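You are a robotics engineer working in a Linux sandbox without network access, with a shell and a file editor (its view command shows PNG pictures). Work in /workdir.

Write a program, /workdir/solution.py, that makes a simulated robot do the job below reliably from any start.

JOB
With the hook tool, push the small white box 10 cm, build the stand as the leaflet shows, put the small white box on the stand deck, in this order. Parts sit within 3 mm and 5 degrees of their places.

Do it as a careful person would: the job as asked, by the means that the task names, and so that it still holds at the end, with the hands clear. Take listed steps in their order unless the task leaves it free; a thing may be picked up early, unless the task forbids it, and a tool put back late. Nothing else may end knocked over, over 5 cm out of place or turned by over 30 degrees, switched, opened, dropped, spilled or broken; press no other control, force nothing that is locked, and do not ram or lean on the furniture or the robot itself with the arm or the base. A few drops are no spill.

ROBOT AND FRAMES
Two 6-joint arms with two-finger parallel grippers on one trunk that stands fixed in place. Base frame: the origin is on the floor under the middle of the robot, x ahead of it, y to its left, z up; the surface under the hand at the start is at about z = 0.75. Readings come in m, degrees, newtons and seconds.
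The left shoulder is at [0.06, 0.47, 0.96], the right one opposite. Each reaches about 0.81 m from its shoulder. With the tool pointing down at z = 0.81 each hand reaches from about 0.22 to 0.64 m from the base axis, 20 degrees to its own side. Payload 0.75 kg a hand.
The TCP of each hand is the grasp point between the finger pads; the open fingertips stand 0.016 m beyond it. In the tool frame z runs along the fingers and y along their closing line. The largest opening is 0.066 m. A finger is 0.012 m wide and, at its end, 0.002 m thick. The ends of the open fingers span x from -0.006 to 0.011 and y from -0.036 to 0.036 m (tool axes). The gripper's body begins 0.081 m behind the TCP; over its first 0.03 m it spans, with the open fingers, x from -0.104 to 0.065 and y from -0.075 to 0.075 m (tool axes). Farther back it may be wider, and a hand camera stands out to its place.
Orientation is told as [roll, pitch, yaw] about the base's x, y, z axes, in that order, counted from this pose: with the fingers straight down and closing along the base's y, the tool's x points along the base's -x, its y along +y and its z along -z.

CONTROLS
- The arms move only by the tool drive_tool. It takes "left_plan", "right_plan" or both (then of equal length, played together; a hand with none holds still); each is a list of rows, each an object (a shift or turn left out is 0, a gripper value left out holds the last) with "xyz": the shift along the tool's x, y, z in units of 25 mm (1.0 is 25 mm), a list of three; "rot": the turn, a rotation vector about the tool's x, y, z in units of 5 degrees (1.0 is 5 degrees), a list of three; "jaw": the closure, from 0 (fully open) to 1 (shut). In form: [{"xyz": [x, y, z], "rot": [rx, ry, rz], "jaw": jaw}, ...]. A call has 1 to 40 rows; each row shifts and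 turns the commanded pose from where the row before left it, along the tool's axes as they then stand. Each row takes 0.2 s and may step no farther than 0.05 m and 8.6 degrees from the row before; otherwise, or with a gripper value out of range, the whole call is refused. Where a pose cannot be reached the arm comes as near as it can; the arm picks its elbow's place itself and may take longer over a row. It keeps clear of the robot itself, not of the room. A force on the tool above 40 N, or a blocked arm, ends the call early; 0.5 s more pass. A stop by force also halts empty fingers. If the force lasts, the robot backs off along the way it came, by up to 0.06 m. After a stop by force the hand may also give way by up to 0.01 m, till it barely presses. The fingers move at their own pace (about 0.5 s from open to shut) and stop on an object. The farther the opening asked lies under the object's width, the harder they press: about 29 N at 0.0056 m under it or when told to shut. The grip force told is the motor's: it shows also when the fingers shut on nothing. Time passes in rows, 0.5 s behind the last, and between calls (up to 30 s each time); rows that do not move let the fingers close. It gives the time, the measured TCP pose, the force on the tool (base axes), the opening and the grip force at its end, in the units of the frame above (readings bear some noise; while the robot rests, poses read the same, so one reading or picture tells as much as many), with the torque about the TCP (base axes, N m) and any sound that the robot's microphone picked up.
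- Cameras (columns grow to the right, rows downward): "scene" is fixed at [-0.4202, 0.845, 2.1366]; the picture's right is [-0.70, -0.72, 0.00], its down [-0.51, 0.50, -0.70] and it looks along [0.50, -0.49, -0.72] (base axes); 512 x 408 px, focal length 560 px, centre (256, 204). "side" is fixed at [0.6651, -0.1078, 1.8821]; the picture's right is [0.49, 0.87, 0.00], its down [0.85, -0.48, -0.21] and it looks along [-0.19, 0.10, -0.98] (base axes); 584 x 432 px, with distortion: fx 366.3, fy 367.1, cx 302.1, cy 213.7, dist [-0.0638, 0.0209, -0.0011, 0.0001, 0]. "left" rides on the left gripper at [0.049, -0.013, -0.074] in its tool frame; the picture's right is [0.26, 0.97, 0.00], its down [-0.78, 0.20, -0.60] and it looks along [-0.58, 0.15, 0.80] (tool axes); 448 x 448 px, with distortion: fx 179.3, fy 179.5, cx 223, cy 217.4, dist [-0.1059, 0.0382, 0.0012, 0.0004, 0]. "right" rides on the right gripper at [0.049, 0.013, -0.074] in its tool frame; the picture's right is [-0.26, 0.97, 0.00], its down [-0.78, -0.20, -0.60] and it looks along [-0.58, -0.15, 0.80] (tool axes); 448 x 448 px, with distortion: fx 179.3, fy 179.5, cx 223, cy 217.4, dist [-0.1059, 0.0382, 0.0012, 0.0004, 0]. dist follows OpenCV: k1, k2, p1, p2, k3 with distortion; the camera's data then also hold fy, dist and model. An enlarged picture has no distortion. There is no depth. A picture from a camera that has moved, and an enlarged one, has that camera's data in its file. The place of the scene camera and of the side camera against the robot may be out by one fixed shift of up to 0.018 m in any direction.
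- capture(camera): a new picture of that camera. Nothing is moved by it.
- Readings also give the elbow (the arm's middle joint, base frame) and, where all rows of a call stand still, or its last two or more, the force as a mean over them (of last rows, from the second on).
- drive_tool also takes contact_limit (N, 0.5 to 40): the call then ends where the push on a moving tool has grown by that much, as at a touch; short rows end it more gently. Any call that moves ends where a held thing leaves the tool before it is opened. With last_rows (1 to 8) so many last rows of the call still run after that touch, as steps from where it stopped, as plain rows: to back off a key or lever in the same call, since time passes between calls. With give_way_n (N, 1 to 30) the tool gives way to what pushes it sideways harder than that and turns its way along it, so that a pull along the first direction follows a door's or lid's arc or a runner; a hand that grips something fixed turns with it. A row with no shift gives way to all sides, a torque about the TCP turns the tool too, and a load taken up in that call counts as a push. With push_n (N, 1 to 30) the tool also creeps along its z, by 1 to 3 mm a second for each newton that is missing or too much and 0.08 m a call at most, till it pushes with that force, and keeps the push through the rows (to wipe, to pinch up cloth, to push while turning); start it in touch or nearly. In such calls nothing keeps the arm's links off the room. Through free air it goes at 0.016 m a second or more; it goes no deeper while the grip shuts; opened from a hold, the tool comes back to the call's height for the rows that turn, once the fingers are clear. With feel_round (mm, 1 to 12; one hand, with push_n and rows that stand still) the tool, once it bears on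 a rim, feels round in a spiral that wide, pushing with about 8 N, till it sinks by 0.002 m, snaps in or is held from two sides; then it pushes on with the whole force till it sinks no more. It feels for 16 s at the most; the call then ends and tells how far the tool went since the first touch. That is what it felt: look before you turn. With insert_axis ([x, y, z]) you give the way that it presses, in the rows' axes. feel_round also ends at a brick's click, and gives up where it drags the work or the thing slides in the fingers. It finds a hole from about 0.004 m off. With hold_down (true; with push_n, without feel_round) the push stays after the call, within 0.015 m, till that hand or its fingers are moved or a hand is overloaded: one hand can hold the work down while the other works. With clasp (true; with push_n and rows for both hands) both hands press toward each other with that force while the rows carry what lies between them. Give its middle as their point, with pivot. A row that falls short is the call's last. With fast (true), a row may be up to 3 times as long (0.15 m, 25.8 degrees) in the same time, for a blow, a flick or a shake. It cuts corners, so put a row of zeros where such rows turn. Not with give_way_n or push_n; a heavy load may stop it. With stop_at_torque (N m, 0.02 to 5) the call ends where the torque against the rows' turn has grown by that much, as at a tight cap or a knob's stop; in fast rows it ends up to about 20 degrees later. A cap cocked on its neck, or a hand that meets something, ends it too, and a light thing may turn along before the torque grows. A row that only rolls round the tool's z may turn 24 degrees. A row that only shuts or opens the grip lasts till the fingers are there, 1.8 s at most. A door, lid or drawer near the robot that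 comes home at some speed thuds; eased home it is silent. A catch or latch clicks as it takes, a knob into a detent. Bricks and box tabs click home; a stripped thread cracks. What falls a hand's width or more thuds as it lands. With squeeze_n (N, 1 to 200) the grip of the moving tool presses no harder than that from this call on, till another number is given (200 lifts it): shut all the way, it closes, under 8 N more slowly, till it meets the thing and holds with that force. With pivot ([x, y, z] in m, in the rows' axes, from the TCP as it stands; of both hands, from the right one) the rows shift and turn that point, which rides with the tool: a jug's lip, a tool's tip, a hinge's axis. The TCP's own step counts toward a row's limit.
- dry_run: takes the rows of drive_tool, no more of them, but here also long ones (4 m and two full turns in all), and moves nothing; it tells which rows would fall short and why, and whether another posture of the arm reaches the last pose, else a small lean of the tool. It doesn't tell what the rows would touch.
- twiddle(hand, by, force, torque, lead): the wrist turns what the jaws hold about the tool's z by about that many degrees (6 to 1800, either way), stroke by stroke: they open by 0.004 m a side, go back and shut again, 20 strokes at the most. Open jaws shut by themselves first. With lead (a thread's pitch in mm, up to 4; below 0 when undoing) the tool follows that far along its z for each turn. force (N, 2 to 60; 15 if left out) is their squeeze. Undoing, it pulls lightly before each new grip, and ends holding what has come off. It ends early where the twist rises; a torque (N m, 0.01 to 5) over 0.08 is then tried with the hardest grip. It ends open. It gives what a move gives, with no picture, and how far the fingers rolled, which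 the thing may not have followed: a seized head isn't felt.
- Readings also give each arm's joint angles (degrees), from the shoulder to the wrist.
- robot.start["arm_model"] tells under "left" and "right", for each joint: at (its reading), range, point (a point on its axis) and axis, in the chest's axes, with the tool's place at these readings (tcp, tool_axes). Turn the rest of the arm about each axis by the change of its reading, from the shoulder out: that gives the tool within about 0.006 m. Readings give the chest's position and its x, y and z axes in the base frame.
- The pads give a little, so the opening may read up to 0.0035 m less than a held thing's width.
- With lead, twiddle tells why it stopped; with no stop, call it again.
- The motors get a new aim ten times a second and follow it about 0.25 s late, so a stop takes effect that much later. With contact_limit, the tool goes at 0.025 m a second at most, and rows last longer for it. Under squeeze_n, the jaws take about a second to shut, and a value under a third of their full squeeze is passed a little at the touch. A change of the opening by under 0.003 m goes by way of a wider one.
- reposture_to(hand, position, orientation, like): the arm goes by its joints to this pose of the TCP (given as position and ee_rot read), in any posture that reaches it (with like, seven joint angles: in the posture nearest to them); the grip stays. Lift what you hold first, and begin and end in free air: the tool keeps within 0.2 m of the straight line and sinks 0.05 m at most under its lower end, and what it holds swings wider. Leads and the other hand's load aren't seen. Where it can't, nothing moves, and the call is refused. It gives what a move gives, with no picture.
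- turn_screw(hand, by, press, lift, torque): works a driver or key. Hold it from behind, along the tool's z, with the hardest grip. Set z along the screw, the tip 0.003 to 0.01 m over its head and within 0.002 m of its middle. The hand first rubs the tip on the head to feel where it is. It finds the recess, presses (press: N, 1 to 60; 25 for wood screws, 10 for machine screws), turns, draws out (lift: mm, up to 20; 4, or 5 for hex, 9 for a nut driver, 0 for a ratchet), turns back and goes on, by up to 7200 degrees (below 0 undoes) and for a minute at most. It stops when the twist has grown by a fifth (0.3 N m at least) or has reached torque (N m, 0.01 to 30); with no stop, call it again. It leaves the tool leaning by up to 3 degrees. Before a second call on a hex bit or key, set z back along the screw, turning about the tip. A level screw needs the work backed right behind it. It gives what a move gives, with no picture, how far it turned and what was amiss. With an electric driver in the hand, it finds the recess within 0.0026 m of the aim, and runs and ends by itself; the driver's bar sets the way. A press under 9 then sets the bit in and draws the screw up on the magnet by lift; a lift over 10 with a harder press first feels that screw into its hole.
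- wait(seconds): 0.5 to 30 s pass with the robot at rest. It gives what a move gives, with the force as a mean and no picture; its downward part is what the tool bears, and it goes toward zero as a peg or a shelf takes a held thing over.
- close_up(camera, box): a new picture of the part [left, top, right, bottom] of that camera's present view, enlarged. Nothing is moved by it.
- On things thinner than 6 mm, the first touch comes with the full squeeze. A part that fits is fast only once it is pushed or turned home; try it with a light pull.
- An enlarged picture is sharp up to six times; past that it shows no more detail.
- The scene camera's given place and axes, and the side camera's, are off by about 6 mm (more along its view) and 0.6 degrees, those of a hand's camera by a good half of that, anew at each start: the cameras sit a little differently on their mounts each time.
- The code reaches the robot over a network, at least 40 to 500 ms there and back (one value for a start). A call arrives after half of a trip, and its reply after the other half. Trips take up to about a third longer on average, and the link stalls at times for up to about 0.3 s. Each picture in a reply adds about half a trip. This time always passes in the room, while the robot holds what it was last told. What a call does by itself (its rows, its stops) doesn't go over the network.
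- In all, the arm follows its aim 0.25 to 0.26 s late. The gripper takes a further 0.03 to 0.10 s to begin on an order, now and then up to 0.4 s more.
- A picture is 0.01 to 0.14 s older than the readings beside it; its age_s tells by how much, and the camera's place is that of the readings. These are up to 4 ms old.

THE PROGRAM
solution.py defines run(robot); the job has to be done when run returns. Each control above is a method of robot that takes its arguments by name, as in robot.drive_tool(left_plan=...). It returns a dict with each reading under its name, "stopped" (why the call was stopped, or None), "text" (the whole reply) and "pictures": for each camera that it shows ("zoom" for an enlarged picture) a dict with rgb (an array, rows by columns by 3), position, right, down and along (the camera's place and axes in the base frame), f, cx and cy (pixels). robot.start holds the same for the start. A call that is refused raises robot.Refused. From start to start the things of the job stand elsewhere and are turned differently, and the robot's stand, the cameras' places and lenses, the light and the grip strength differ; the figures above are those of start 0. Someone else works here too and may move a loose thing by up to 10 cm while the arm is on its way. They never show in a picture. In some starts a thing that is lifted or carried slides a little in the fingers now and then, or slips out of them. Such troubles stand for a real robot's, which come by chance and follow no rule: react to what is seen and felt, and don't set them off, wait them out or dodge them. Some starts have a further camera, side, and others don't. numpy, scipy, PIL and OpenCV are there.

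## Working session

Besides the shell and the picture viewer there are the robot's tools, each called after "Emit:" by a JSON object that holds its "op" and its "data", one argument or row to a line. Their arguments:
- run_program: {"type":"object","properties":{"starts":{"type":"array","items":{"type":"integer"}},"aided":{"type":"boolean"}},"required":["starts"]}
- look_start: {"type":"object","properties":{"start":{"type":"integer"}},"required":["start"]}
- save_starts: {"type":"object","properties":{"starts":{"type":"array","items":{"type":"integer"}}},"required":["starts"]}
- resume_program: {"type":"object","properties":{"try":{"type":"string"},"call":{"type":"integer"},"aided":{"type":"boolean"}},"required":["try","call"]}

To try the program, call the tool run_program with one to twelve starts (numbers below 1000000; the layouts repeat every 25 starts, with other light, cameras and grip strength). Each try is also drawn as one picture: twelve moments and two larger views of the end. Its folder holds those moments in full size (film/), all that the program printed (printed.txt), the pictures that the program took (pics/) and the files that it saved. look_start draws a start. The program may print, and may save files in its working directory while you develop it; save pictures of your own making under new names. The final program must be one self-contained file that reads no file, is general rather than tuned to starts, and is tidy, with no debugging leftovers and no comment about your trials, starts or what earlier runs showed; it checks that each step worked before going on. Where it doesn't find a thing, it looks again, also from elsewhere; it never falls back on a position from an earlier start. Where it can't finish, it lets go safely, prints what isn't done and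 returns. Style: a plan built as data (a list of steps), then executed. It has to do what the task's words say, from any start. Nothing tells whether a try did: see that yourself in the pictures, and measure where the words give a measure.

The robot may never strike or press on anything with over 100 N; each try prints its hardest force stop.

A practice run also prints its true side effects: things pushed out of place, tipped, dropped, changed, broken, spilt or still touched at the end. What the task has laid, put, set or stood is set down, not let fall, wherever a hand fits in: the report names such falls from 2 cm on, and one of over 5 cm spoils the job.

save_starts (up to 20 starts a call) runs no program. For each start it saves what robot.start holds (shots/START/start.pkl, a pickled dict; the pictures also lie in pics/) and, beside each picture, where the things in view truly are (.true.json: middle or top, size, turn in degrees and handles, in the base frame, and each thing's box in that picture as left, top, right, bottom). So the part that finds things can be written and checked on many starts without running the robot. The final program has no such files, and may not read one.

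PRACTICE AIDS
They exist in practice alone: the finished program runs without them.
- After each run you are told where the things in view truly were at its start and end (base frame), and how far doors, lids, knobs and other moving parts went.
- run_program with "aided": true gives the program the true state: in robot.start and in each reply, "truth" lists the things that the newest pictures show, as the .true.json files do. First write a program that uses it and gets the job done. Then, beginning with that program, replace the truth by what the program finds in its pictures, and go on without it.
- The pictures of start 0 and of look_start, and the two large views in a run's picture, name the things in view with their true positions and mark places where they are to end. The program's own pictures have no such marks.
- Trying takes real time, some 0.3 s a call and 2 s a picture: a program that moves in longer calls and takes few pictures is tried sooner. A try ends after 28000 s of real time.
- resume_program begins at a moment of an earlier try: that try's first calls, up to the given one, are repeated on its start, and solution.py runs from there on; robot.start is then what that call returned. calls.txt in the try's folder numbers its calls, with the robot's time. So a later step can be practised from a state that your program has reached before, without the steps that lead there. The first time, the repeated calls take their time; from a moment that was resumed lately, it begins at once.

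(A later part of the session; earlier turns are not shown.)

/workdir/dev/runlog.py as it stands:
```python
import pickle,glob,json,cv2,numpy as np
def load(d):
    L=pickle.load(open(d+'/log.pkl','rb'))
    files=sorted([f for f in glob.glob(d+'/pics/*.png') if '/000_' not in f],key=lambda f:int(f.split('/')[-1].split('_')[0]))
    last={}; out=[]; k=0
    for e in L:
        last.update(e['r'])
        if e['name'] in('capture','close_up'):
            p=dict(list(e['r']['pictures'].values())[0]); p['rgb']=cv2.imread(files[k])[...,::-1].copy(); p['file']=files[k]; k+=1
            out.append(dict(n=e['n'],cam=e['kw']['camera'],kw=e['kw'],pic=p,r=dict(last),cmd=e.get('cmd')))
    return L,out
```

```bash
cd /workdir && cat src/70_handle*
```

```text
# ---------------------------------------------------------------- taking and putting

IN_HAND = (0.006, 0.0006, 0.006, 0.1, 0.2, 0.03)
SLIPS = ([pose(0.012 * way) for way in (Z, -Z, X, -X, Z - X / 2, 2 * Z - X)]
         + [pose(axes=turn(sign * angle * DEG * Y)) for angle in range(15, 91, 15) for sign in (1, -1)])
PECKS = 0.0012 * np.array([(0, 0, 0), (0, 0, 0), X, -X, Y, -Y, X + Y, -X - Y, X - Y, Y - X])


def approach(tool, grip):
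    """The poses by which the open hand comes to a grip: above it, beside it and on it."""
    beside = tool @ pose(grip.entry * X)
    return beside @ pose(-0.045 * Z), beside, tool


def merits(bench, arm, paths, apart, opening):
    """How well an arm can pass through each of some equally long lists of poses; -inf where it can't."""
    leeways = np.array([min(map(arm.leeway, path)) for path in paths])
    result, open_ways = np.full(len(paths), -np.inf), np.flatnonzero(leeways > 0)
    if len(open_ways):
        joints = np.array([[arm.backward(tool) for tool in paths[index]] for index in open_ways])
        gaps = bench.gaps(arm, joints.reshape(-1, 6), [*apart, bench.other(arm)], opening)
        gaps = gaps.reshape(*joints.shape[:2], -1).min(1)
        merit = (0.25 * np.log(np.minimum(leeways[open_ways] / (25 * DEG), 1)) - 40 * np.maximum(0.012 - gaps, 0).sum(1)
                 - abs(joints[:, -1]) @ (0, 0, 0, 0.1, 0, 0.04))
        result[open_ways] = np.where(gaps.min(1) > -0.001, merit, -np.inf)
    return result


def ways(bench, thing, frames):
    """For each arm and grip that can hold a thing at one of some poses: the merit and the best tool pose."""
    found = {}
    for arm, grip in itertools.product(bench.arms, thing.grips):
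        tools = [frame @ turning @ grip.tool for frame in frames for turning in thing.spins]
        paths = [(shifted(tool, 0.03 * Z), *approach(tool, grip)) for tool in tools]
        merit = merits(bench, arm, paths, [thing], grip.opening) - grip.cost / 2
        if merit.max() > -np.inf:
            found[arm, grip] = merit.max(), tools[merit.argmax()]
    return found


def ease(bench, thing, frame, other, **changes):
    """How well a thing could be gripped at a pose, with the hands empty and another thing changed."""
    supposed = copy.copy(bench)
    supposed.arms = supposed.left, supposed.right = [copy.copy(arm) for arm in bench.arms]
    supposed.left.load = supposed.right.load = None
    supposed.things = [replace(other, **changes) if each is other else each for each in bench.things]
    return max((merit for merit, _ in ways(supposed, thing, [frame]).values()), default=-np.inf)


def places(bench, thing, near):
    """Poses at which a thing lies free, tilted as at the pose near; those that move it least come first."""
    middle, steps = place(near, thing.centre), np.arange(-10, 11) ** 2 * np.sign(np.arange(-10, 11)) * 0.002
    steps = steps + np.arange(-10, 11) * 0.015
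    moves = sorted(itertools.product(steps, steps, np.arange(-180, 180, 12) * DEG),
                   key=lambda move: length(move * np.array([1, 1, thing.radius / 2])))
    for first in range(0, len(moves), 100):
        frames = [shifted(turned(near, yaw * Z, middle), (x, y, 0)) for x, y, yaw in moves[first:first + 100]]
        yield from itertools.compress(frames, bench.room(thing, frames) > 0.012)


def see_hold(bench, arm):
    """See how the load sits in the fingers, where it may have slid or swivelled; tells whether that is clear."""
    thing, pad, guess, bodies = arm.load, arm.tool @ pose(PAD), arm.tool @ arm.hold, bench.bodies(arm)
    if not arm.holds:
        raise Failed(f"the {thing.name} has left the fingers")
    picture = arm.picture(surround(thing.shape, guess, 0.014))
    found = refit(thing.shape, guess, IN_HAND, picture, pad, bodies)
    for slip in SLIPS:
        if found.quality < 0.76:
            other = refit(thing.shape, pad @ slip @ inverse(pad) @ guess, IN_HAND, picture, pad, bodies, 1)
            if other.quality > found.quality + 0.06 and other.shown > 0.5 * found.shown:
                found = other
    if found.quality > 0.52:
        arm.hold = inverse(arm.tool) @ found.pose
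    thing.pose = arm.tool @ arm.hold
    return found.quality > 0.52


def check_hold(bench, arm):
    if not see_hold(bench, arm):
        raise Failed(f"it isn't clear how the {arm.load.name} is held")


def take(bench, arm, thing, grip, tool):
    """Shut a hand on a thing, after a last look at it from close by."""
    hold = inverse(tool) @ thing.pose
    bench.park(bench.other(arm))
    arm.open_to(WIDEST)
    bench.go(arm, approach(tool, grip)[0])
    if not bench.sight(arm, thing):
        raise Failed(f"the {thing.name} isn't seen where it was")
    _, beside, tool = approach(thing.pose @ inverse(hold), grip)
    arm.open_to(grip.opening)
    arm.glide(beside @ pose(-0.004 * Z), 0.006)
    arm.settle(beside, 0.001)
    if grip.entry:
        arm.nudge(tool)
    arm.load, arm.grip, arm.hold = thing, grip, shifted(hold, place(inverse(arm.tool), tool[:3, 3]) * (1, 0, 1))
    thing.rest_on(None)
    arm.shut(thing.squeeze)
    if not arm.holds:
        raise Failed(f"the fingers have missed the {thing.name}")


def lift(bench, arm):
    """Draw the load straight up out of its place."""
    arm.rise(0.03, 0.004)
    check_hold(bench, arm)


def release(arm):
    """Open the fingers and take them away from the load."""
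    thing, grip = arm.load, arm.grip
    thing.pose = arm.tool @ arm.hold
    if not arm.holds:
        thing.lose()
    arm.load = None
    above, beside, _ = approach(arm.tool, grip)
    arm.open_to(grip.opening)
    if grip.entry:
        arm.glide(beside, 0.004)
    arm.glide(above, 0.006)
    arm.open_to(WIDEST)


def drag(bench, thing, shift):
    """Draw a thing over the table by its leading knob."""
    tools, options = [thing.pose @ grip.tool for grip in thing.knobs], []
    paths = [(*approach(tool, grip), shifted(tool, shift)) for tool, grip in zip(tools, thing.knobs)]
    for arm in bench.arms:
        reach = merits(bench, arm, paths, [thing], thing.knobs[0].opening)
        options += [(merit - grip.cost + 10 * (tool[:3, 3] - thing.middle) @ unit(shift), arm, grip, tool)
                    for merit, grip, tool in zip(reach, thing.knobs, tools)]
    merit, arm, grip, tool = max(options, key=lambda option: option[0])
    if merit == -np.inf:
        raise Failed(f"no hand can reach the {thing.name}")
    take(bench, arm, thing, grip, tool)
    arm.glide(shifted(arm.tool, shift - 0.002 * Z), 0.007)
    release(arm)


def fetch(bench, thing, goals):
    """Take up a thing so that it can be brought to one of some poses, if need be after setting it down elsewhere."""
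    for _ in range(4):
        if bench.holder(thing):
            break
        bench.look(thing)
        stop, picks, puts = None, ways(bench, thing, [thing.pose]), ways(bench, thing, goals)
        if thing.knobs and not picks:
            homeward = min((arm.shoulder - thing.middle for arm in bench.arms), key=length)
            drag(bench, thing, 0.05 * heading(bearing(homeward)))
            continue
        if not picks or not puts:
            raise Failed(f"no hand can reach the {thing.name}" + (" at its place" if picks else ""))
        if not picks.keys() & puts.keys():
            stop, puts = stopover(bench, thing, picks, puts)
        arm, grip = max(picks.keys() & puts.keys(), key=lambda key: picks[key][0] + puts[key][0])
        take(bench, arm, thing, grip, picks[arm, grip][1])
        lift(bench, arm)
        if stop is not None:
            lay(bench, arm, best_goal(bench, arm, [stop]))
    if not bench.holder(thing):
        raise Failed(f"the {thing.name} doesn't come to lie as it should")
    return bench.holder(thing)


def stopover(bench, thing, picks, puts):
    """A free place at which a thing can pass from one of some grips to one of some others, and the ways there."""
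    for stop in itertools.islice(places(bench, thing, thing.pose), 0, 4000, 7):
        there = ways(bench, thing, [stop])
        if there.keys() & picks.keys() and any(there[key][0] > -1.3 for key in there.keys() & puts.keys()):
            return stop, there
    raise Failed(f"no grip takes the {thing.name} to its place")


def carry_merits(bench, arm, frames):
    """How well an arm can bring its load to each of some poses, and let go there."""
    paths = [approach(frame @ inverse(arm.hold), arm.grip) for frame in frames]
    return merits(bench, arm, paths, [arm.load], arm.grip.opening)


def best_goal(bench, arm, goals):
    """The one of some poses, or of their turns that look alike, to which an arm brings its load best."""
    frames = [goal @ turning for goal in goals for turning in arm.load.spins]
    merit = carry_merits(bench, arm, frames)
    if merit.max() == -np.inf:
        raise Failed(f"the {arm.load.name} can't be brought to its place as it is held")
    return frames[merit.argmax()]


def lay(bench, arm, goal):
    """Set the load down at a pose."""
    bench.park(bench.other(arm))
    bench.go(arm, shifted(goal, 0.025 * Z) @ inverse(arm.hold))
    see_hold(bench, arm)
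    tool = goal @ inverse(arm.hold)
    arm.glide(shifted(tool, 0.008 * Z), 0.004)
    with contextlib.suppress(Failed):
        arm.settle(shifted(tool, 0.005 * Z), 0.001)
    arm.glide(shifted(tool, -0.002 * Z), 0.002)
    release(arm)


def set_aside(bench, arm):
    """Set the load down where it came from, or else at a free place near by."""
    thing = arm.load
    spots = [places(bench, thing, flat(*arm.tool[:2, 3]) @ stance) for stance, _ in thing.stances]
    home = [thing.home] * (thing.fold == ROUND)
    for frame in itertools.chain(home, *itertools.islice(zip(*spots), 0, 2000, 7)):
        if carry_merits(bench, arm, [frame @ turning for turning in thing.spins]).max() > -np.inf:
            return lay(bench, arm, best_goal(bench, arm, [frame]))
    raise Failed(f"there is no room for the {thing.name}")


def watch(bench, arm, thing):
    """See whether a thing is still about where it was; where the load hides it, the other hand goes to look."""
    seen = bench.confirm(thing)
    bench.park(bench.other(arm))
    return seen


def bring(bench, arm, target, plan):
    """Carry the load over a target, and see that this hasn't been moved meanwhile.

    plan gives the poses that the load is to take there; they are returned in the target's frame.
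    """
    for wary in (True, True, False):
        known, frames = target.pose, plan()
        tool = frames[0] @ inverse(arm.hold)
        bench.park(bench.other(arm))
        bench.go(arm, arm.forward(arm.raised(arm.backward(tool), tool[2, 3] + 0.08)))
        check_hold(bench, arm)
        if not wary or watch(bench, arm, target) and length((target.pose - known)[:3, 3]) < 0.008:
            return [inverse(known) @ frame for frame in frames]
        bench.park(arm)
        bench.look(target)


def sits(thing, home, play):
    """Whether a thing was last seen at a home on its support: 3 mm up or down and a play sideways at most."""
    misses = cover(thing.shape, thing.local) - cover(thing.shape, home)
    return abs(misses[:, 2]).max() < 0.003 and length(misses[:, :2]).max() < play


def check_seat(bench, arm, thing, support, home):
    """See that a thing that was just let go sits at a home on a support."""
    thing.rest_on(support)
    bench.sight(arm, support)
    if not (bench.sight(arm, thing) and sits(thing, home, 0.005) or bench.confirm(thing) and sits(thing, home, 0.007)):
        thing.rest_on(None)
        raise Failed(f"the {thing.name} doesn't sit at its place")


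def seat(bench, thing, support, homes, depth, forces=()):
    """Put a part on at one of its homes on a support, where it sinks by a depth; press it with forces till it clicks."""
    arm = fetch(bench, thing, [support.pose @ home for home in homes])
    home, = bring(bench, arm, support, lambda: [best_goal(bench, arm, [support.pose @ home for home in homes])])

    def tool(height, offset=0.0):
        return shifted(support.pose @ home, height * Z + offset) @ inverse(arm.hold)

    bench.link.clicked = False
    arm.glide(tool(depth + 0.025))
    for index, offset in enumerate(PECKS):
        arm.glide(tool(depth + 0.008), 0.005)
        arm.nudge(tool(depth + 0.006))
        if index % 3 == 2:
            watch(bench, arm, support)
        else:
            bench.sight(arm, support)
        check_hold(bench, arm)
        feet = place(arm.hold, np.c_[SOCKETS, [0] * 4] * (thing.fold != ROUND))
        arm.settle(tool(depth + 0.002, offset), 0.0006, feet)
        arm.glide(tool(depth - 0.006, offset), 0.002)
        if (arm.tool - tool(depth - 0.003))[2, 3] < 0 or bench.link.clicked:
            break
    else:
        raise Failed(f"the {thing.name} doesn't go on")
    foot = (support.pose @ home)[:3, 3]
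    arm.glide(tool(0, offset), 0.002)
    for force in forces:
        if not bench.link.clicked and (arm.tool - tool(-0.004))[2, 3] > 0:
            arm.press(tool(0, offset), force, foot)
    if forces and not bench.link.clicked:
        raise Failed(f"the {thing.name} doesn't click")
    arm.press(arm.tool, 2, foot)
    release(arm)
    if forces and not bench.link.clicked:
        raise Failed(f"the {thing.name} has come loose again")
    check_seat(bench, arm, thing, support, home)
```

```bash
cd /workdir && cat src/80_job* src/90_run*; cat dev/tail.py dev/full.py dev/build.py dev/ed.py
```

```text
# ---------------------------------------------------------------- the steps of the job

PUSH = 0.105
AWAY = pose(9 * Z)
DECK_HOMES = [flat(0, 0, yaw, SOCKET_TOP - SPIGOT + SHOULDER) for yaw in (0, np.pi)]
CONTACTS = ([flat(0, y, yaw * DEG, 0) for y, yaw in ((0.135, 0), (0.11, 0), (0.135, 180))]
            + [flat(x, 0, yaw * DEG, 0) for x in (0.28, 0.385) for yaw in (90, -90)])


def survey(bench):
    """Find the things whose place isn't known."""
    for thing in bench.things:
        if not thing.known:
            bench.look(thing)
        if thing.home is None:
            thing.home = thing.pose


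def box_ease(bench, box_pose, hook_pose):
    return ease(bench, bench.box, box_pose, bench.hook, local=hook_pose)


def pushed(bench):
    return np.zeros(3) if bench.push_origin is None else bench.box.middle - bench.push_origin


def strokes(bench):
    """Ways to push the box the rest of its way: a merit and the hook's poses above, before, midway and after."""
    box, hook, found = bench.box, bench.hook, []
    middle = box.pose[:3, 3]
    gone = pushed(bench)
    for skew in np.arange(0, 360, 15) * DEG:
        yaw = bearing(box.pose[:, 0]) + skew
        way, corner = heading(yaw), abs(np.sin(2 * skew))
        left = np.sqrt(max(0, (gone @ way) ** 2 - gone @ gone + PUSH ** 2)) - gone @ way
        track = [flat(*(middle + share * left * way)[:2], yaw) for share in (0.3, 0.6, 1)]
        gap = bench.room(box, track, [hook]).min() - 0.015 * corner
        if gap < 0.003:
            continue
        outward = min((track[-1][:3, 3] - arm.shoulder for arm in bench.arms), key=length)
        grips = max(box_ease(bench, shifted(track[-1], 0.012 * heading(bearing(outward))), AWAY), min(-3, 3 - 10 * length(outward)))
        undone = max(0, PUSH - 0.005 - length((track[-1] - box.home)[:3, 3]))
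        merit = grips - 0.5 * corner + 20 * min(gap, 0.02) - 10 * left - 10 * undone
        for contact, lean, slope, height in itertools.product(CONTACTS, range(-24, 25, 8), (-12, 0, 12), (0.03, 0.04)):
            tilted = pose(axes=turn(slope * DEG * X) @ turn(lean * DEG * Y)) @ inverse(contact)
            touch = flat(*(middle - (BOX_SIDE / 2 + PIPE) * way)[:2], yaw, TABLE + height) @ tilted
            balls = cover(HOOK, touch)
            if (balls[:, 2] - balls[:, 3]).min() > TABLE + 0.004:
                back = -(0.018 + 0.014 * corner) * way
                found.append((merit - (abs(lean) + 2 * abs(slope)) / 150 - 10 * height,
                              [shifted(touch, shift) for shift in (back + 0.07 * Z, back, left / 2 * way, left * way)]))
    return found


def best_stroke(bench, holds):
    """The best of the ways to push, and the best of some holds for it; a hold has an arm, a pose and a merit."""
    options = strokes(bench)
    frames = [frame for _, stroke in options for frame in stroke]
    room = bench.room(bench.hook, frames, [bench.box]).reshape(-1, 4).min(1) if options else []
    options = [(merit + 30 * min(gap, 0.02), stroke) for (merit, stroke), gap in zip(options, room) if gap > 0.004]
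    best = (-np.inf, None, None)
    for key, (arm, hold, ease) in holds.items():
        paths = [[frame @ inverse(hold) for frame in stroke] for _, stroke in options]
        reach = merits(bench, arm, paths, [bench.hook, bench.box], 2 * PIPE)
        best = max([best] + [(ease + own + merit, key, stroke) for own, (merit, stroke) in zip(reach, options)],
                   key=lambda option: option[0])
    if best[1] is None:
        raise Failed("there is no free way to push the box")
    return best[1:]


def take_hook(bench):
    hook = bench.hook
    bench.look(hook)
    picks = ways(bench, hook, [hook.pose])
    holds = {(arm, grip): (arm, inverse(grip.tool), merit) for (arm, grip), (merit, _) in picks.items()}
    (arm, grip), _ = best_stroke(bench, holds)
    take(bench, arm, hook, grip, picks[arm, grip][1])
    lift(bench, arm)
    return arm


def push_box(bench):
    box = bench.box
    for _ in range(5):
        bench.look(box)
        if length(pushed(bench)) > PUSH - 0.003:
            return
        arm = bench.holder(bench.hook) or take_hook(bench)
        stroke = bring(bench, arm, box, lambda: best_stroke(bench, {arm: (arm, arm.hold, 0)})[1][1:])
        before, _, after = (box.pose @ frame @ inverse(arm.hold) for frame in stroke)
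        if bench.push_origin is None:
            bench.push_origin = box.middle
        arm.glide(shifted(before, 0.01 * Z))
        arm.settle(before, 0.002)
        arm.glide(after, 0.004)
        arm.settle(after, 0.002)
        arm.glide(between(after, before, 0.015 / length((after - before)[:3, 3])))
        arm.rise(0.07)
    raise Failed("the box doesn't go far enough")


def lay_hook(bench):
    """Lay the hook down as near to its home as it leaves the box free to be gripped."""
    hook, box = bench.hook, bench.box
    enough = box_ease(bench, box.pose, AWAY) - 0.1
    if not bench.holder(hook) and box_ease(bench, box.pose, hook.pose) >= enough:
        return
    arm = fetch(bench, hook, [hook.pose])
    for frame in places(bench, hook, hook.home):
        if carry_merits(bench, arm, [frame]) > -0.9 and box_ease(bench, box.pose, frame) >= enough:
            lay(bench, arm, frame)
            return bench.look(hook)
    raise Failed("there is no room for the hook")


def return_hook(bench):
    hook = bench.hook
    for _ in range(3):
        if not bench.holder(hook) and length(cover(HOOK, hook.pose) - cover(HOOK, hook.home)).max() < 0.035:
            return
        lay(bench, fetch(bench, hook, [hook.home]), hook.home)
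        bench.look(hook)
    raise Failed("the hook isn't back at its place")


def farness(bench, point):
    return max(length((point - arm.shoulder)[:2]) for arm in bench.arms)


def draw_base(bench):
    """Draw the base by its leading socket to a free place that both hands reach."""
    base, nearest = bench.base, bench.field[0][0] + 0.05
    limit = max(0.55, farness(bench, nearest * X) + 0.015)
    for _ in range(4):
        if farness(bench, base.middle) < limit + 0.02:
            return
        bench.look(base)
        middle, options = base.pose[:3, 3], []
        for x, y in itertools.product(nearest + np.arange(0, 0.13, 0.015), np.arange(-0.075, 0.08, 0.015)):
            shift = np.array([x, y, TABLE]) - middle
            track = [shifted(base.pose, share * shift) @ spin(share * yaw * DEG)
                     for share in np.linspace(0.2, 1, 5) for yaw in (-35, 0, 35)]
            if farness(bench, middle + shift) < limit:
                options.append((12 * min(bench.room(base, track).min(), 0.03) - 0.1 * length(shift)
                                + 1.5 * min(0.2, *(length(post.middle - middle - shift) for post in bench.posts.values()))
                                - 4 * max(farness(bench, middle + shift), 0.53), shift))
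        drag(bench, base, max(options, key=lambda option: option[0])[1])
        bench.look(base)
    raise Failed("the base doesn't come within reach")


def make_room(bench):
    """Move the posts aside that would be hard to grip beside the finished stand."""
    base = bench.base
    for post in bench.posts.values():
        enough = ease(bench, post, post.pose, base) - 0.2
        if bench.holder(post) or ease(bench, post, post.pose, base, shape=STAND) < enough:
            spots = (frame for frame in places(bench, post, post.home) if (frame - base.pose)[1, 3] < -0.17)
            spot = max(itertools.islice(spots, 0, 600, 31), key=lambda frame: ease(bench, post, frame, base, shape=STAND))
            arm = fetch(bench, post, [spot])
            lay(bench, arm, best_goal(bench, arm, [spot]))
            bench.look(post)
            post.home = post.pose


def fit_leg(bench, index):
    """Press a leg into the free socket that is farthest away."""
    base = bench.base
    if not bench.holder(bench.legs[index]):
        draw_base(bench)
    taken = [leg.local[:2, 3] for leg in bench.legs if leg.support]
    homes = [pose((*at, SOCKET_TOP - SPIGOT)) for at in SOCKETS if all(length(other - at) > 0.02 for other in taken)]
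    home = max(homes, key=lambda home: length((base.pose @ home)[:3, 3] - bench.left.shoulder))
    seat(bench, bench.legs[index], base, [home], SPIGOT, (4, 8, 12, 18))


def fit_deck(bench):
    seat(bench, bench.deck, bench.base, DECK_HOMES, LEG_TOP - SHOULDER)


def fit_post(bench, colour):
    home = pose((*PINS[colour], DECK_TOP))
    seat(bench, bench.posts[colour], bench.deck, [home], PIN_TOP - DECK_TOP, (2, 4, 6, 8, 11))


def check_deck(bench):
    """Put the deck on again if the work on it has raised it off the legs."""
    deck, used = bench.deck, []
    for _ in range(3 * (deck.support is bench.base)):
        if bench.view(deck, deck.pose, used) and sits(deck, DECK_HOMES[0], np.inf):
            return
    fit_deck(bench)


def put_box(bench):
    box, deck, middle = bench.box, bench.deck, pose((0, -0.004, DECK_TOP))
    if not bench.holder(box):
        bench.look(box)
        if box_ease(bench, box.pose, AWAY) == -np.inf:
            bench.push_origin = None
            push_box(bench)
        lay_hook(bench)
    arm = fetch(bench, box, [deck.pose @ middle])
    home, = bring(bench, arm, deck, lambda: [best_goal(bench, arm, [deck.pose @ middle])])
    lay(bench, arm, deck.pose @ home)
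    check_seat(bench, arm, box, deck, home)


def clear_hands(bench):
    for arm in bench.arms:
        bench.park(arm)


# ---------------------------------------------------------------- the plan

PLAN = [
    ("clear the hands", clear_hands),
    ("calibrate the arms", calibrate),
    ("find the things", survey),
    ("push the box with the hook", push_box),
    ("lay the hook down", lay_hook),
    ("draw the base within reach", draw_base),
    ("make room round the base", make_room),
    *[(f"press leg {index + 1} into the base", fit_leg, index) for index in range(len(SOCKETS))],
    ("put the deck on the legs", fit_deck),
    *[(f"press the {colour} post on its pin", fit_post, colour) for colour in PINS],
    ("see that the deck still sits", check_deck),
    ("put the box on the deck", put_box),
    ("put the hook back", return_hook),
    ("clear the hands", clear_hands),
]


def recover(bench, afresh):
    """After a failure, bring the hands clear of the things; to start afresh, they also set down their loads."""
    for arm in bench.arms:
        arm.trim = np.zeros(3)
        if arm.load and (not arm.holds or arm.grip in arm.load.knobs):
            release(arm)
        elif arm.load:
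            arm.rise(0.03, 0.004)
            if afresh:
                set_aside(bench, arm)
        elif bench.gaps(arm, [arm.joints], floor=bench.floor).min() < 0.015:
            arm.glide(arm.tool @ pose(-0.04 * Z), 0.006)
            arm.open_to(WIDEST)


def attempt(bench, words, action, *arguments):
    """Do a step, trying again where it fails; tells whether it is done."""
    for failures in range(6):
        try:
            if failures and bench.base.home is not None:
                survey(bench)
            action(bench, *arguments)
            return True
        except (Failed, ValueError) as trouble:
            print(f"Trying to {words}: {trouble}.")
        with contextlib.suppress(Failed, ValueError):
            recover(bench, afresh=failures % 2)
    return False


def run(robot):
    bench = Bench(robot)
    for index, step in enumerate(PLAN):
        if not attempt(bench, *step):
            attempt(bench, *PLAN[-1])
            print("Not done:", "; ".join(words for words, *_ in PLAN[index:-1]))
            return
    print("Done.")


# ---- development logging
import pickle as _pk, time as _time, base64 as _b64, traceback as _tb
np.set_printoptions(linewidth=200,suppress=True,formatter={'float':lambda v:'%.1f'%v})
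LOG={'calls':[],'pics':[],'fits':[],'states':{}}; B=[None]; TR={}
_call=Link.call
def _truth(r):
    for t in r.get('truth') or []:
        if 'centre' in t:
            if t['name']=='stand leg':
                L=TR.setdefault('legs',[]); L[:]=[l for l in L if length(np.array(l['centre'])-t['centre'])>.02]+[t]
            else: TR[t['name']]=t
def call(self,control,**kw):
    r=_call(self,control,**kw); _truth(r)
    e=dict(name=control,kw=kw,r={k:v for k,v in r.items() if k!='pictures'})
    if B[0]: e['arms']={a.side:dict(aim=a.aim,rising=a.lean,offsets=a.offsets,tool=a.tool) for a in B[0].arms}
    LOG['calls'].append(e)
    if r.get('stopped'): print('  STOP',len(LOG['calls']),r['stopped'])
    for l in r['text'].split('\n'):
        if any(w in l.lower() for w in('sound','heard','click','thud','out of reach','went')): print('  TEXT',len(LOG['calls']),l[:200])
    return r
Link.call=call
_picture=Arm.picture
def picture(self,points):
    p=_picture(self,points); p.index=len(LOG['pics'])
    LOG['pics'].append(dict(n=len(LOG['calls']),side=self.side,camera=p.camera,f=p.focus,c=p.middle+.5,tool=self.tool,opening=self.opening,points=np.mean(points,0),truth=self.link.readings.get('truth')))
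    return p
Arm.picture=picture
_fit=fit
def fit(shape,guess,doubt,pictures,*a,**k):
    r=_fit(shape,guess,doubt,pictures,*a,**k)
    name=next((t.name for t in B[0].things if t.shape is shape),'?')
    LOG['fits'].append(dict(name=name,pics=[p.index for p in pictures],guess=guess,pose=r.pose,quality=r.quality))
    return r
_init=Bench.__init__
def init(self,robot):
    _init(self,robot); B[0]=self; _truth(robot.start); LOG['start']={k:v for k,v in robot.start.items() if k!='pictures'}
Bench.__init__=init
def N(): return len(LOG['calls'])
def show(T): return '%s %s'%(T[:3,3]*1e3,Rotation.from_matrix(T[:3,:3]).as_euler('xyz',True))
def save_log(): _pk.dump(LOG,open('log.pkl','wb')); print('calls',N(),'pics',len(LOG['pics']),'clock',B[0].link.readings['clock'],'cpu %.0f'%_time.process_time())

def tr_of(t):
    key={'base':'stand base','box':'small white box','hook':'hook tool','deck':'stand deck','leaflet':'box stand leaflet'}.get(t.name,t.name.replace(' post',' marker post'))
    C=[c for c in B[0].link.readings.get('truth') or [] if 'centre' in c and c['name'].endswith(key)]
    if not C: return ''
    m=place(t.pose,(.2085,.0835,0)) if t.name=='hook' else t.middle
    c=min(C,key=lambda c:length(m-c['centre'])); return 'T%s y%d t%d'%(c['centre'],c['yaw'],c['tilt'])
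_check_hold=check_hold
def check_hold(b,a):
    h=a.hold; n=len(LOG['fits']); r=_check_hold(b,a)
    LOG.setdefault('notes',[]).append('%d hold %s q%.2f w%.1f %s %s'%(N(),a.load.name,max(f['quality'] for f in LOG['fits'][n:]),a.opening*1e3,untwist(pose(-PAD)@a.hold@inverse(h)@pose(PAD))*([1e3]*3+[1/DEG]*3),tr_of(a.load))); return r
_print=print
def print(*a):
    s=' '.join(map(str,a)); LOG.setdefault('notes',[]).append('%d %s'%(N(),s))
    if s.startswith(('Trying','Not done','Done','  STOP','calls','pushed','##')): _print(N(),s[:230])
_attempt=attempt
def attempt(b,words,*a):
    LOG.setdefault('notes',[]).append('%d == %s (%.0f s)'%(N(),words,b.link.readings['clock']))
    LOG['states'][N()]=dict(words=words,arms=[(x.offsets,x.mount,x.nominal_mount,x.aim,x.rising) for x in b.arms],things=[(t.local,b.things.index(t.support) if t.support else None) for t in b.things])
    return _attempt(b,words,*a)
_run=run
def run(robot):
    try: _run(robot)
    except Exception: _tb.print_exc()
    finally: save_log(); open('notes.txt','w').write('\n'.join(LOG.get('notes',[]))+'\n')
import sys,glob
s=''.join(open(f).read() for f in sorted(glob.glob('/workdir/src/*.py')))
for f in sys.argv[1:]: s+=open('/workdir/dev/'+f+'.py').read()
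compile(s,'solution.py','exec'); open('/workdir/solution.py','w').write(s); print(len(s.split('\n')),'lines')
def sub(f,a,b):
    f='/workdir/src/'+f+'.py'; s=open(f).read(); assert s.count(a)==1,(f,a,s.count(a)); open(f,'w').write(s.replace(a,b))
def span(f,a,b,new):
    f='/workdir/src/'+f+'.py'; s=open(f).read(); i=s.index(a); j=s.index(b,i) if b else len(s); open(f,'w').write(s[:i]+new+s[j:])
```

```bash
cd /workdir; cat dev/lib.py dev/common.py dev/fake.py dev/fakeall.sh; ls runs
```

```text
import sys,glob,pickle,time; sys.path.insert(0,'/workdir/dev')
for _f in sorted(glob.glob('/workdir/src/*.py')): exec(compile(open(_f).read(),_f,'exec'))
import runlog, explib
np.set_printoptions(linewidth=220,suppress=True,formatter={'float':lambda v:'%.2f'%v})
def stated(d): return pose(d['position'],Rotation.from_matrix(np.array([d['right'],d['down'],d['along']]).T).as_matrix())
def draw(pic,items,z=1.3,gamma=0.7,text=''):
    im=cv2.resize((255*(pic.rgb[...,::-1]/255.)**gamma).astype(np.uint8),None,fx=z,fy=z,interpolation=cv2.INTER_CUBIC)
    for k,(shape,T) in enumerate(items):
        try: px=vis(pic,shape,T)[1]
        except ValueError: continue
        for u in px: cv2.circle(im,tuple(np.clip(((u+.5)*z-.5)*16,-1e6,1e6).astype(int)),12,[(0,255,0),(255,0,255),(0,0,255),(255,255,0)][k%4],-1,cv2.LINE_AA,4)
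    cv2.putText(im,text,(4,16),0,.5,(0,0,0),3); cv2.putText(im,text,(4,16),0,.5,(0,255,255),1)
    return im
def sheet(ims,cols=3,out='/tmp/a.png'):
    h=max(i.shape[0] for i in ims); w=max(i.shape[1] for i in ims)
    M=np.zeros((h*((len(ims)+cols-1)//cols),w*cols,3),np.uint8)
    for k,i in enumerate(ims): M[k//cols*h:k//cols*h+i.shape[0],k%cols*w:k%cols*w+i.shape[1]]=i
    cv2.imwrite(out,M)
def dims(make,p0,items,doubt,rounds=(8,6,4,3,2.5,2.5),ps=0.004):
    """items: [pictures,pose,(extra arg)]"""
    from scipy.spatial import cKDTree
    p=np.array(p0,float); doubt=np.array(doubt,float)
    for width in rounds:
        A=np.eye(len(p))/ps**2; b=np.zeros(len(p)); qs=[]
        Hs=[]
        for it in items:
            Jp,Jx,R,W=[],[],[],[]
            for pic in it[0]:
                mk=lambda p:make(*p,*getattr(pic,'extra',()))
                T=it[1]; P,px,n,c=vis(pic,mk(p),T)
                if len(P)<10: continue
                q,w=pic.edges(px,n,c,width); eye=place(inverse(T),pic.eye)
                res=lambda P,T:((pic.pixels(place(T,P))-q)*n).sum(1)
                r=res(P,T); J=[]
                for k in range(len(p)):
                    d=p.copy(); d[k]+=1e-7; F=np.vstack([e for s in mk(d) for e in s.outline(eye)])[:,:3]; dd,idx=cKDTree(F).query(P)
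                    J.append((res(F[idx],T)-r)/1e-7*(dd<1e-6))
                Jp.append(np.array(J).T); Jx.append(np.array([(res(P,T@twist(d*1e-6))-r)/1e-6 for d in np.eye(6)]).T); R.append(r); W.append(w/(1+(r/(width/2.5))**2)**2)
            if not R: continue
            Jp,Jx,r,w=np.vstack(Jp),np.vstack(Jx),np.concatenate(R),np.concatenate(W); qs.append(np.mean((abs(r)<1.2)&(w>.1)))
            Hx=np.linalg.inv(Jx.T@(Jx*w[:,None])+np.diag(1/doubt**2)); C=Jp.T@(Jx*w[:,None]); g=Jx.T@(w*r)
            if len(it)>2: g=g+untwist(inverse(it[2])@it[1])/doubt**2
            A+=Jp.T@(Jp*w[:,None])-C@Hx@C.T; b+=Jp.T@(w*r)-C@Hx@g; Hs.append((it,Hx,C,g))
        dp=-np.linalg.solve(A,b); p=p+dp
        for it,Hx,C,g in Hs: it[1]=it[1]@twist(-Hx@(g+C.T@dp))
    print(p*1e3,'q',np.array(qs))
    return p
class Run:
    def __init__(s,d):
        s.d=d=glob.glob(f'/workdir/runs/{d}')[0] if not d.startswith('/') else d; s.name=d.split('/')[-1]; s.start=int(d.split('start')[-1])
        s.L=pickle.load(open(d+'/log.pkl','rb')); s.calls,s.pics,s.fits=s.L['calls'],s.L['pics'],s.L['fits']
        s.files=sorted([f for f in glob.glob(d+'/pics/*_zoom.png')],key=lambda f:int(f.split('/')[-1].split('_')[0]))
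        zs=[k+1 for k,c in enumerate(s.calls) if c['name']=='close_up']; s.files=s.files[len(s.files)-len(zs):] if len(s.files)>len(zs) else s.files
        s.file=dict(zip(zs,s.files))
    def pic(s,i):
        e=s.pics[i]; p=Picture(dict(rgb=cv2.imread(s.file[e['n']])[...,::-1].copy(),f=e['f'],cx=e['c'][0],cy=e['c'][1]),e['camera'],[(finger_blinds(e['opening']),e['tool'])]); p.e=e; return p
    def view(s,i,z=.8,gamma=.7):
        p=s.pic(i); last={}; i%=len(s.pics)
        for f in s.fits:
            if i in f['pics'] and f['name']!='?' and f['quality']>=last.get(f['name'],f)['quality']-.03: last[f['name']]=f
        return draw(p,[(shape_of(n),f['pose']) for n,f in last.items()],z,gamma,'%d c%d %s '%(i,p.e['n'],p.e['side'][0])+' '.join('%s %.2f'%(n[:5],f['quality']) for n,f in last.items()))
    def truth(s,name): return [t for t in s.L['start']['truth'] if t['name']==name and 'centre' in t]
def shape_of(n):
    n=n.split()[0]
    return post_shape(n) if n in PINS else globals().get(n.upper(),LEG)
def fake_arm(side):
    a=Arm.__new__(Arm); a.side=side; a.sign=1 if side=='left' else -1; a.shoulder=np.array([.06,.47*a.sign,.96]); a.offsets=np.zeros(6); return a
def reading(r,h): return pose(r[h+'_position'],explib.rpy(r[h+'_ee_rot']))
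def jlog(r,h,lo,hi):
    a=fake_arm(h); prev=None; F=lambda v:' '.join('%5.2f'%x for x in v)
    for k,c in enumerate(r.calls):
        if h+'_position' not in c['r']: continue
        q=a.backward(reading(c['r'],h))/DEG; m=a.backward(c['arms'][h]['aim'])/DEG
        if lo<=k+1<=hi: print(k+1,'%2d'%len(c['kw'].get(h+'_plan',[])),'dq',F(np.clip(q-prev,-9,9)),'| lag',F(m-q),'| q',np.round(q).astype(int) if k+1==lo else '',c['r'][h+'_ft_force'])
        prev=q
def plot(rows,out='/tmp/a.png',W=1500,H=150,xs=None):
    im=np.full((H*len(rows),W,3),255,np.uint8)
    for k,(name,series,lo,hi) in enumerate(rows):
        n=len(series[0]); fy=lambda v:(k*H+(hi-np.clip(v,lo,hi))/(hi-lo)*(H-1)); fx=lambda i:i*(W-1)/max(n-1,1)
        for i in range(0,n,10): cv2.line(im,(int(fx(i)),k*H),(int(fx(i)),k*H+H),(230,230,230)); k==0 and cv2.putText(im,str(i),(int(fx(i)),H-4),0,.35,(0,0,0))
        cv2.line(im,(0,int(fy(0))),(W,int(fy(0))),(200,200,200)); cv2.line(im,(0,k*H),(W,k*H),(0,0,0))
        for s,c in zip(series,[(200,0,0),(0,0,220),(0,150,0),(0,0,0)]):
            P=np.c_[fx(np.arange(n)),fy(np.array(s))].astype(np.int32); cv2.polylines(im,[P],False,c,1,cv2.LINE_AA); [cv2.circle(im,tuple(map(int,p)),2,c,-1) for p in P]
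        cv2.putText(im,'%s [%g,%g]'%(name,lo,hi),(4,k*H+14),0,.45,(0,0,0))
    cv2.imwrite(out,im)

def vis(pic,shape,T):
    o=pic.outline(shape,T); m=pic.shows(place(T,o[0])); return [c[m] for c in o]
def tp(t,dz=None): return flat(*t['centre'][:2],t['yaw']*DEG,t['foot_top_z'][0] if dz is None else t['centre'][2]+dz)
import json, pickle, glob, numpy as np
def truth(i):
    out={}
    legs=[]
    for f in glob.glob(f'/workdir/shots/{i}/pics/*.true.json'):
        for t in json.load(open(f))['things']:
            if 'centre' not in t: 
                out['goal']=t; continue
            if t['name']=='stand leg':
                if not any(np.allclose(l['centre'],t['centre']) for l in legs): legs.append(t)
            else: out[t['name']]=t
    out['legs']=legs
    return out
def start(i): return pickle.load(open(f'/workdir/shots/{i}/start.pkl','rb'))
"""Kinematic-only run of the job on true layouts."""
import sys; sys.path.insert(0,'/workdir/dev')
import lib; from lib import *
from common import truth,start
import traceback
class Robot:
    class Refused(Exception): pass
    def __init__(s,i): s.start=start(i); s.rows=0
def setread(a,T):
    R=a.link.readings; R[a.side+'_position']=T[:3,3]; R[a.side+'_ee_rot']=Rotation.from_matrix(T[:3,:3]@DOWN).as_euler('xyz',True)
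def drive(a,rows,**k):
    a.link.robot.rows+=len(rows); setread(a,a.aim)
    for r in rows:
        if 'jaw' in r: a.link.readings[a.side+'_grip_width']=a.grip.width if r['jaw']==1 else WIDEST*(1-r['jaw'])
Arm.drive=drive; Arm.lag=lambda a,j:0; Arm.strain=lambda *a:0; Arm.nudge=lambda a,g:(setattr(a,'aim',g),setread(a,g)); Arm.anchor=lambda a:0
Bench.sight=lambda *a:True
def ch(b,a): a.load.pose=a.tool@a.hold; return True
lib.see_hold=ch; lib.sits=lambda *a:True; Arm.press=lambda a,*k:setattr(a.link,'clicked',True); lib.print=lambda *a:0
def make(i):
    T=truth(i); b=Bench(Robot(i))
    b.base.pose=tp(T['stand base']); b.box.pose=tp(T['small white box']); b.hook.pose=tp(T['hook tool'],0)@pose((-.2085,-.0835,0)); b.deck.pose=tp(T['stand deck'],-.016)
    for l,t in zip(b.legs,T['legs']): l.pose=tp(t)
    for c,p in b.posts.items():
        t=T.get(c+' marker post',dict(centre=[.3,-.5+.05*len(c),.77],yaw=0,foot_top_z=[.75],tilt=0)); p.pose=tp(t)
        if t['tilt']>60: p.pose=flat(*t['centre'][:2],float(__import__('os').environ.get('LY',140))*DEG,.758)@pose(axes=turn(90*DEG*Y))@pose(-p.centre)
    b.trays[0].pose=tp(T['leg tray']); b.trays[1].pose=tp(T['deck tray']) if 'deck tray' in T else flat(.38,-.36,-np.pi/2)
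    h=b.hook.pose; b.leaflet.pose=tp(T['box stand leaflet'])@pose((0,-.094,0)) if 'box stand leaflet' in T else flat(.68,place(h,(.44,0,0))[1]-.26,-np.pi/2)
    for t in b.things: t.home=t.pose
    return b
def paint(im,b,things,col):
    P=lambda p:tuple(map(int,(190-p[1]*280,280-p[0]*280)))
    for t in things:
        for q in cover(t.shape,t.pose) if isinstance(t,Thing) else cover(*t): cv2.circle(im,P(q),max(1,int(q[3]*280)),col,-1)
def desc(a,g):
    return '%s%d'%(a.side[0],(list(a.load.grips)+list(a.load.knobs)).index(g))
if __name__=='__main__':
  for i in map(int,sys.argv[1:]):
    b=make(i); im=np.full((240,380,3),255,np.uint8); paint(im,b,b.things,(200,200,200)); out=[]; t0=time.time()
    def tk(b,a,t,g,tool,f=take): f(b,a,t,g,tool); out.append('%s:%s/%d'%(t.name[:4],desc(a,g),a.leeway(a.tool)/DEG))
    def rl(a,f=release): out[-1]+='>%d'%(a.leeway(a.tool)/DEG); f(a)
    def bs(b,h,f=best_stroke):
        r=f(b,h); o=b.box.pose[:3,3]
        if len(h)==1 and b.holder(b.hook):
            s=r[1]; w=unit((s[3]-s[1])[:3,3]); paint(im,b,[(HOOK,s[1])],(255,180,120)); b.next=flat(*(o+PUSH*w)[:2],bearing(w))
        return r
    def st(a,*k,f=Arm.settle if not hasattr(Arm,'_s') else Arm._s):
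        Arm._s=f; f(a,*k)
        if getattr(b,"next",None) is not None: b.box.pose=b.next; b.next=None
    lib.take,lib.release,lib.best_stroke,Arm.settle=tk,rl,bs,st
    try:
        clear_hands(b); push_box(b); paint(im,b,[b.box],(0,0,255)); lay_hook(b); paint(im,b,[b.hook],(0,160,0)); draw_base(b); paint(im,b,[b.base],(0,0,0))
        make_room(b); paint(im,b,b.posts.values(),(255,0,255))
        for k in range(4): fit_leg(b,k)
        fit_deck(b)
        for c in PINS: fit_post(b,c)
        check_deck(b); put_box(b); return_hook(b); clear_hands(b)
    except Failed as e: out.append('FAILED %s @%s'%(e,[f.name for f in traceback.extract_tb(e.__traceback__)][1:]))
    print(i,'%.0fs rows %d'%(time.time()-t0,b.link.robot.rows),' '.join(out),flush=True); cv2.putText(im,str(i),(5,20),0,.6,(0,0,0)); cv2.imwrite('/tmp/f%02d.png'%i,im)
cd /workdir; export OMP_NUM_THREADS=1 OPENBLAS_NUM_THREADS=1
python dev/fake.py $(seq 0 2 24) > /tmp/o0 2>&1 & python dev/fake.py $(seq 1 2 24) > /tmp/o1 2>&1; wait; cat /tmp/o0 /tmp/o1 | sort -n
python -c "
import sys; sys.path.insert(0,'dev')
from lib import *
sheet([cv2.imread('/tmp/f%02d.png'%i) for i in range(25)],5)"
003_start3
004_start3
005_start13
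005_start18
005_start22
005_start24
006_start12
006_start19
006_start3
007_start0
007_start2
007_start7
008_start21
008_start23
009_start23
010_start23
011_start23
011_start8
012_start0
012_start11
013_start12
013_start2
013_start3
014_start11
014_start12
014_start13
014_start20
015_start0
015_start11
015_start20
```

View /workdir/start0/pics/000_side.png

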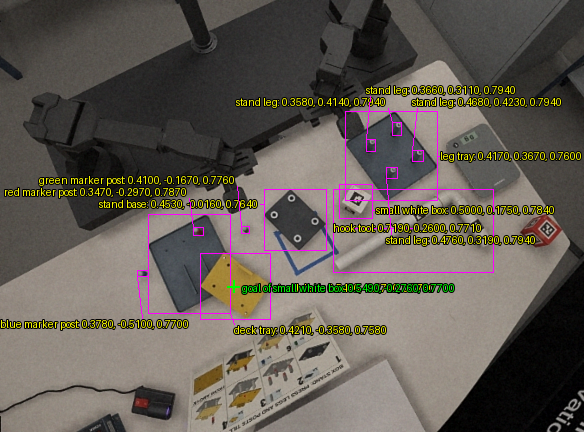

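```bash
cd /workdir && ls; find . -name "NOTES*" | xargs cat; nproc; df -h . | tail -1
```

```text
dev
pics
runs
shots
solution.py
src
start0
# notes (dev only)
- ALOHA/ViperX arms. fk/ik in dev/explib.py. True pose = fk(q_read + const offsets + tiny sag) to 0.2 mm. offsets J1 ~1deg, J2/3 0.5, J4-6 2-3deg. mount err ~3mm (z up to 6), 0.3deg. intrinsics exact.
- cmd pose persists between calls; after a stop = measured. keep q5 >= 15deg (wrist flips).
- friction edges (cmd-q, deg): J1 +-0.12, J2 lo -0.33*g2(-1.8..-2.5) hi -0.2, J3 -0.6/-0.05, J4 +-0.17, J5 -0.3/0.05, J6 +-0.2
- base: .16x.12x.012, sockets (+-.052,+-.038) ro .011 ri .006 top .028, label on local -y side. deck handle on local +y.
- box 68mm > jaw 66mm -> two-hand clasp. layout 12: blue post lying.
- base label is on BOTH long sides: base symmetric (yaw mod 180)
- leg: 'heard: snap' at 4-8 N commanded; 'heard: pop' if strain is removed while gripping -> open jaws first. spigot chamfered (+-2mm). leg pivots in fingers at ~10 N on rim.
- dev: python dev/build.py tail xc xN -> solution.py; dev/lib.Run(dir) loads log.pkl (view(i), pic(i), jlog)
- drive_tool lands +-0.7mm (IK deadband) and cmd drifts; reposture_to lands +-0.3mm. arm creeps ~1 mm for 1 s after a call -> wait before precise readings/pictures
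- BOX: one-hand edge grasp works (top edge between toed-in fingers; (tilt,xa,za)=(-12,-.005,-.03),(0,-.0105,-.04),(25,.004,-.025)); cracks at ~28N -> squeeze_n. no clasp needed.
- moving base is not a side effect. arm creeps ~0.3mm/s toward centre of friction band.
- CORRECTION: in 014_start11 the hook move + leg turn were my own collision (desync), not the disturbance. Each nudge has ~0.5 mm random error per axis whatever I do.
2
/dev/vda        252G  2.2G   79G   3% /
```

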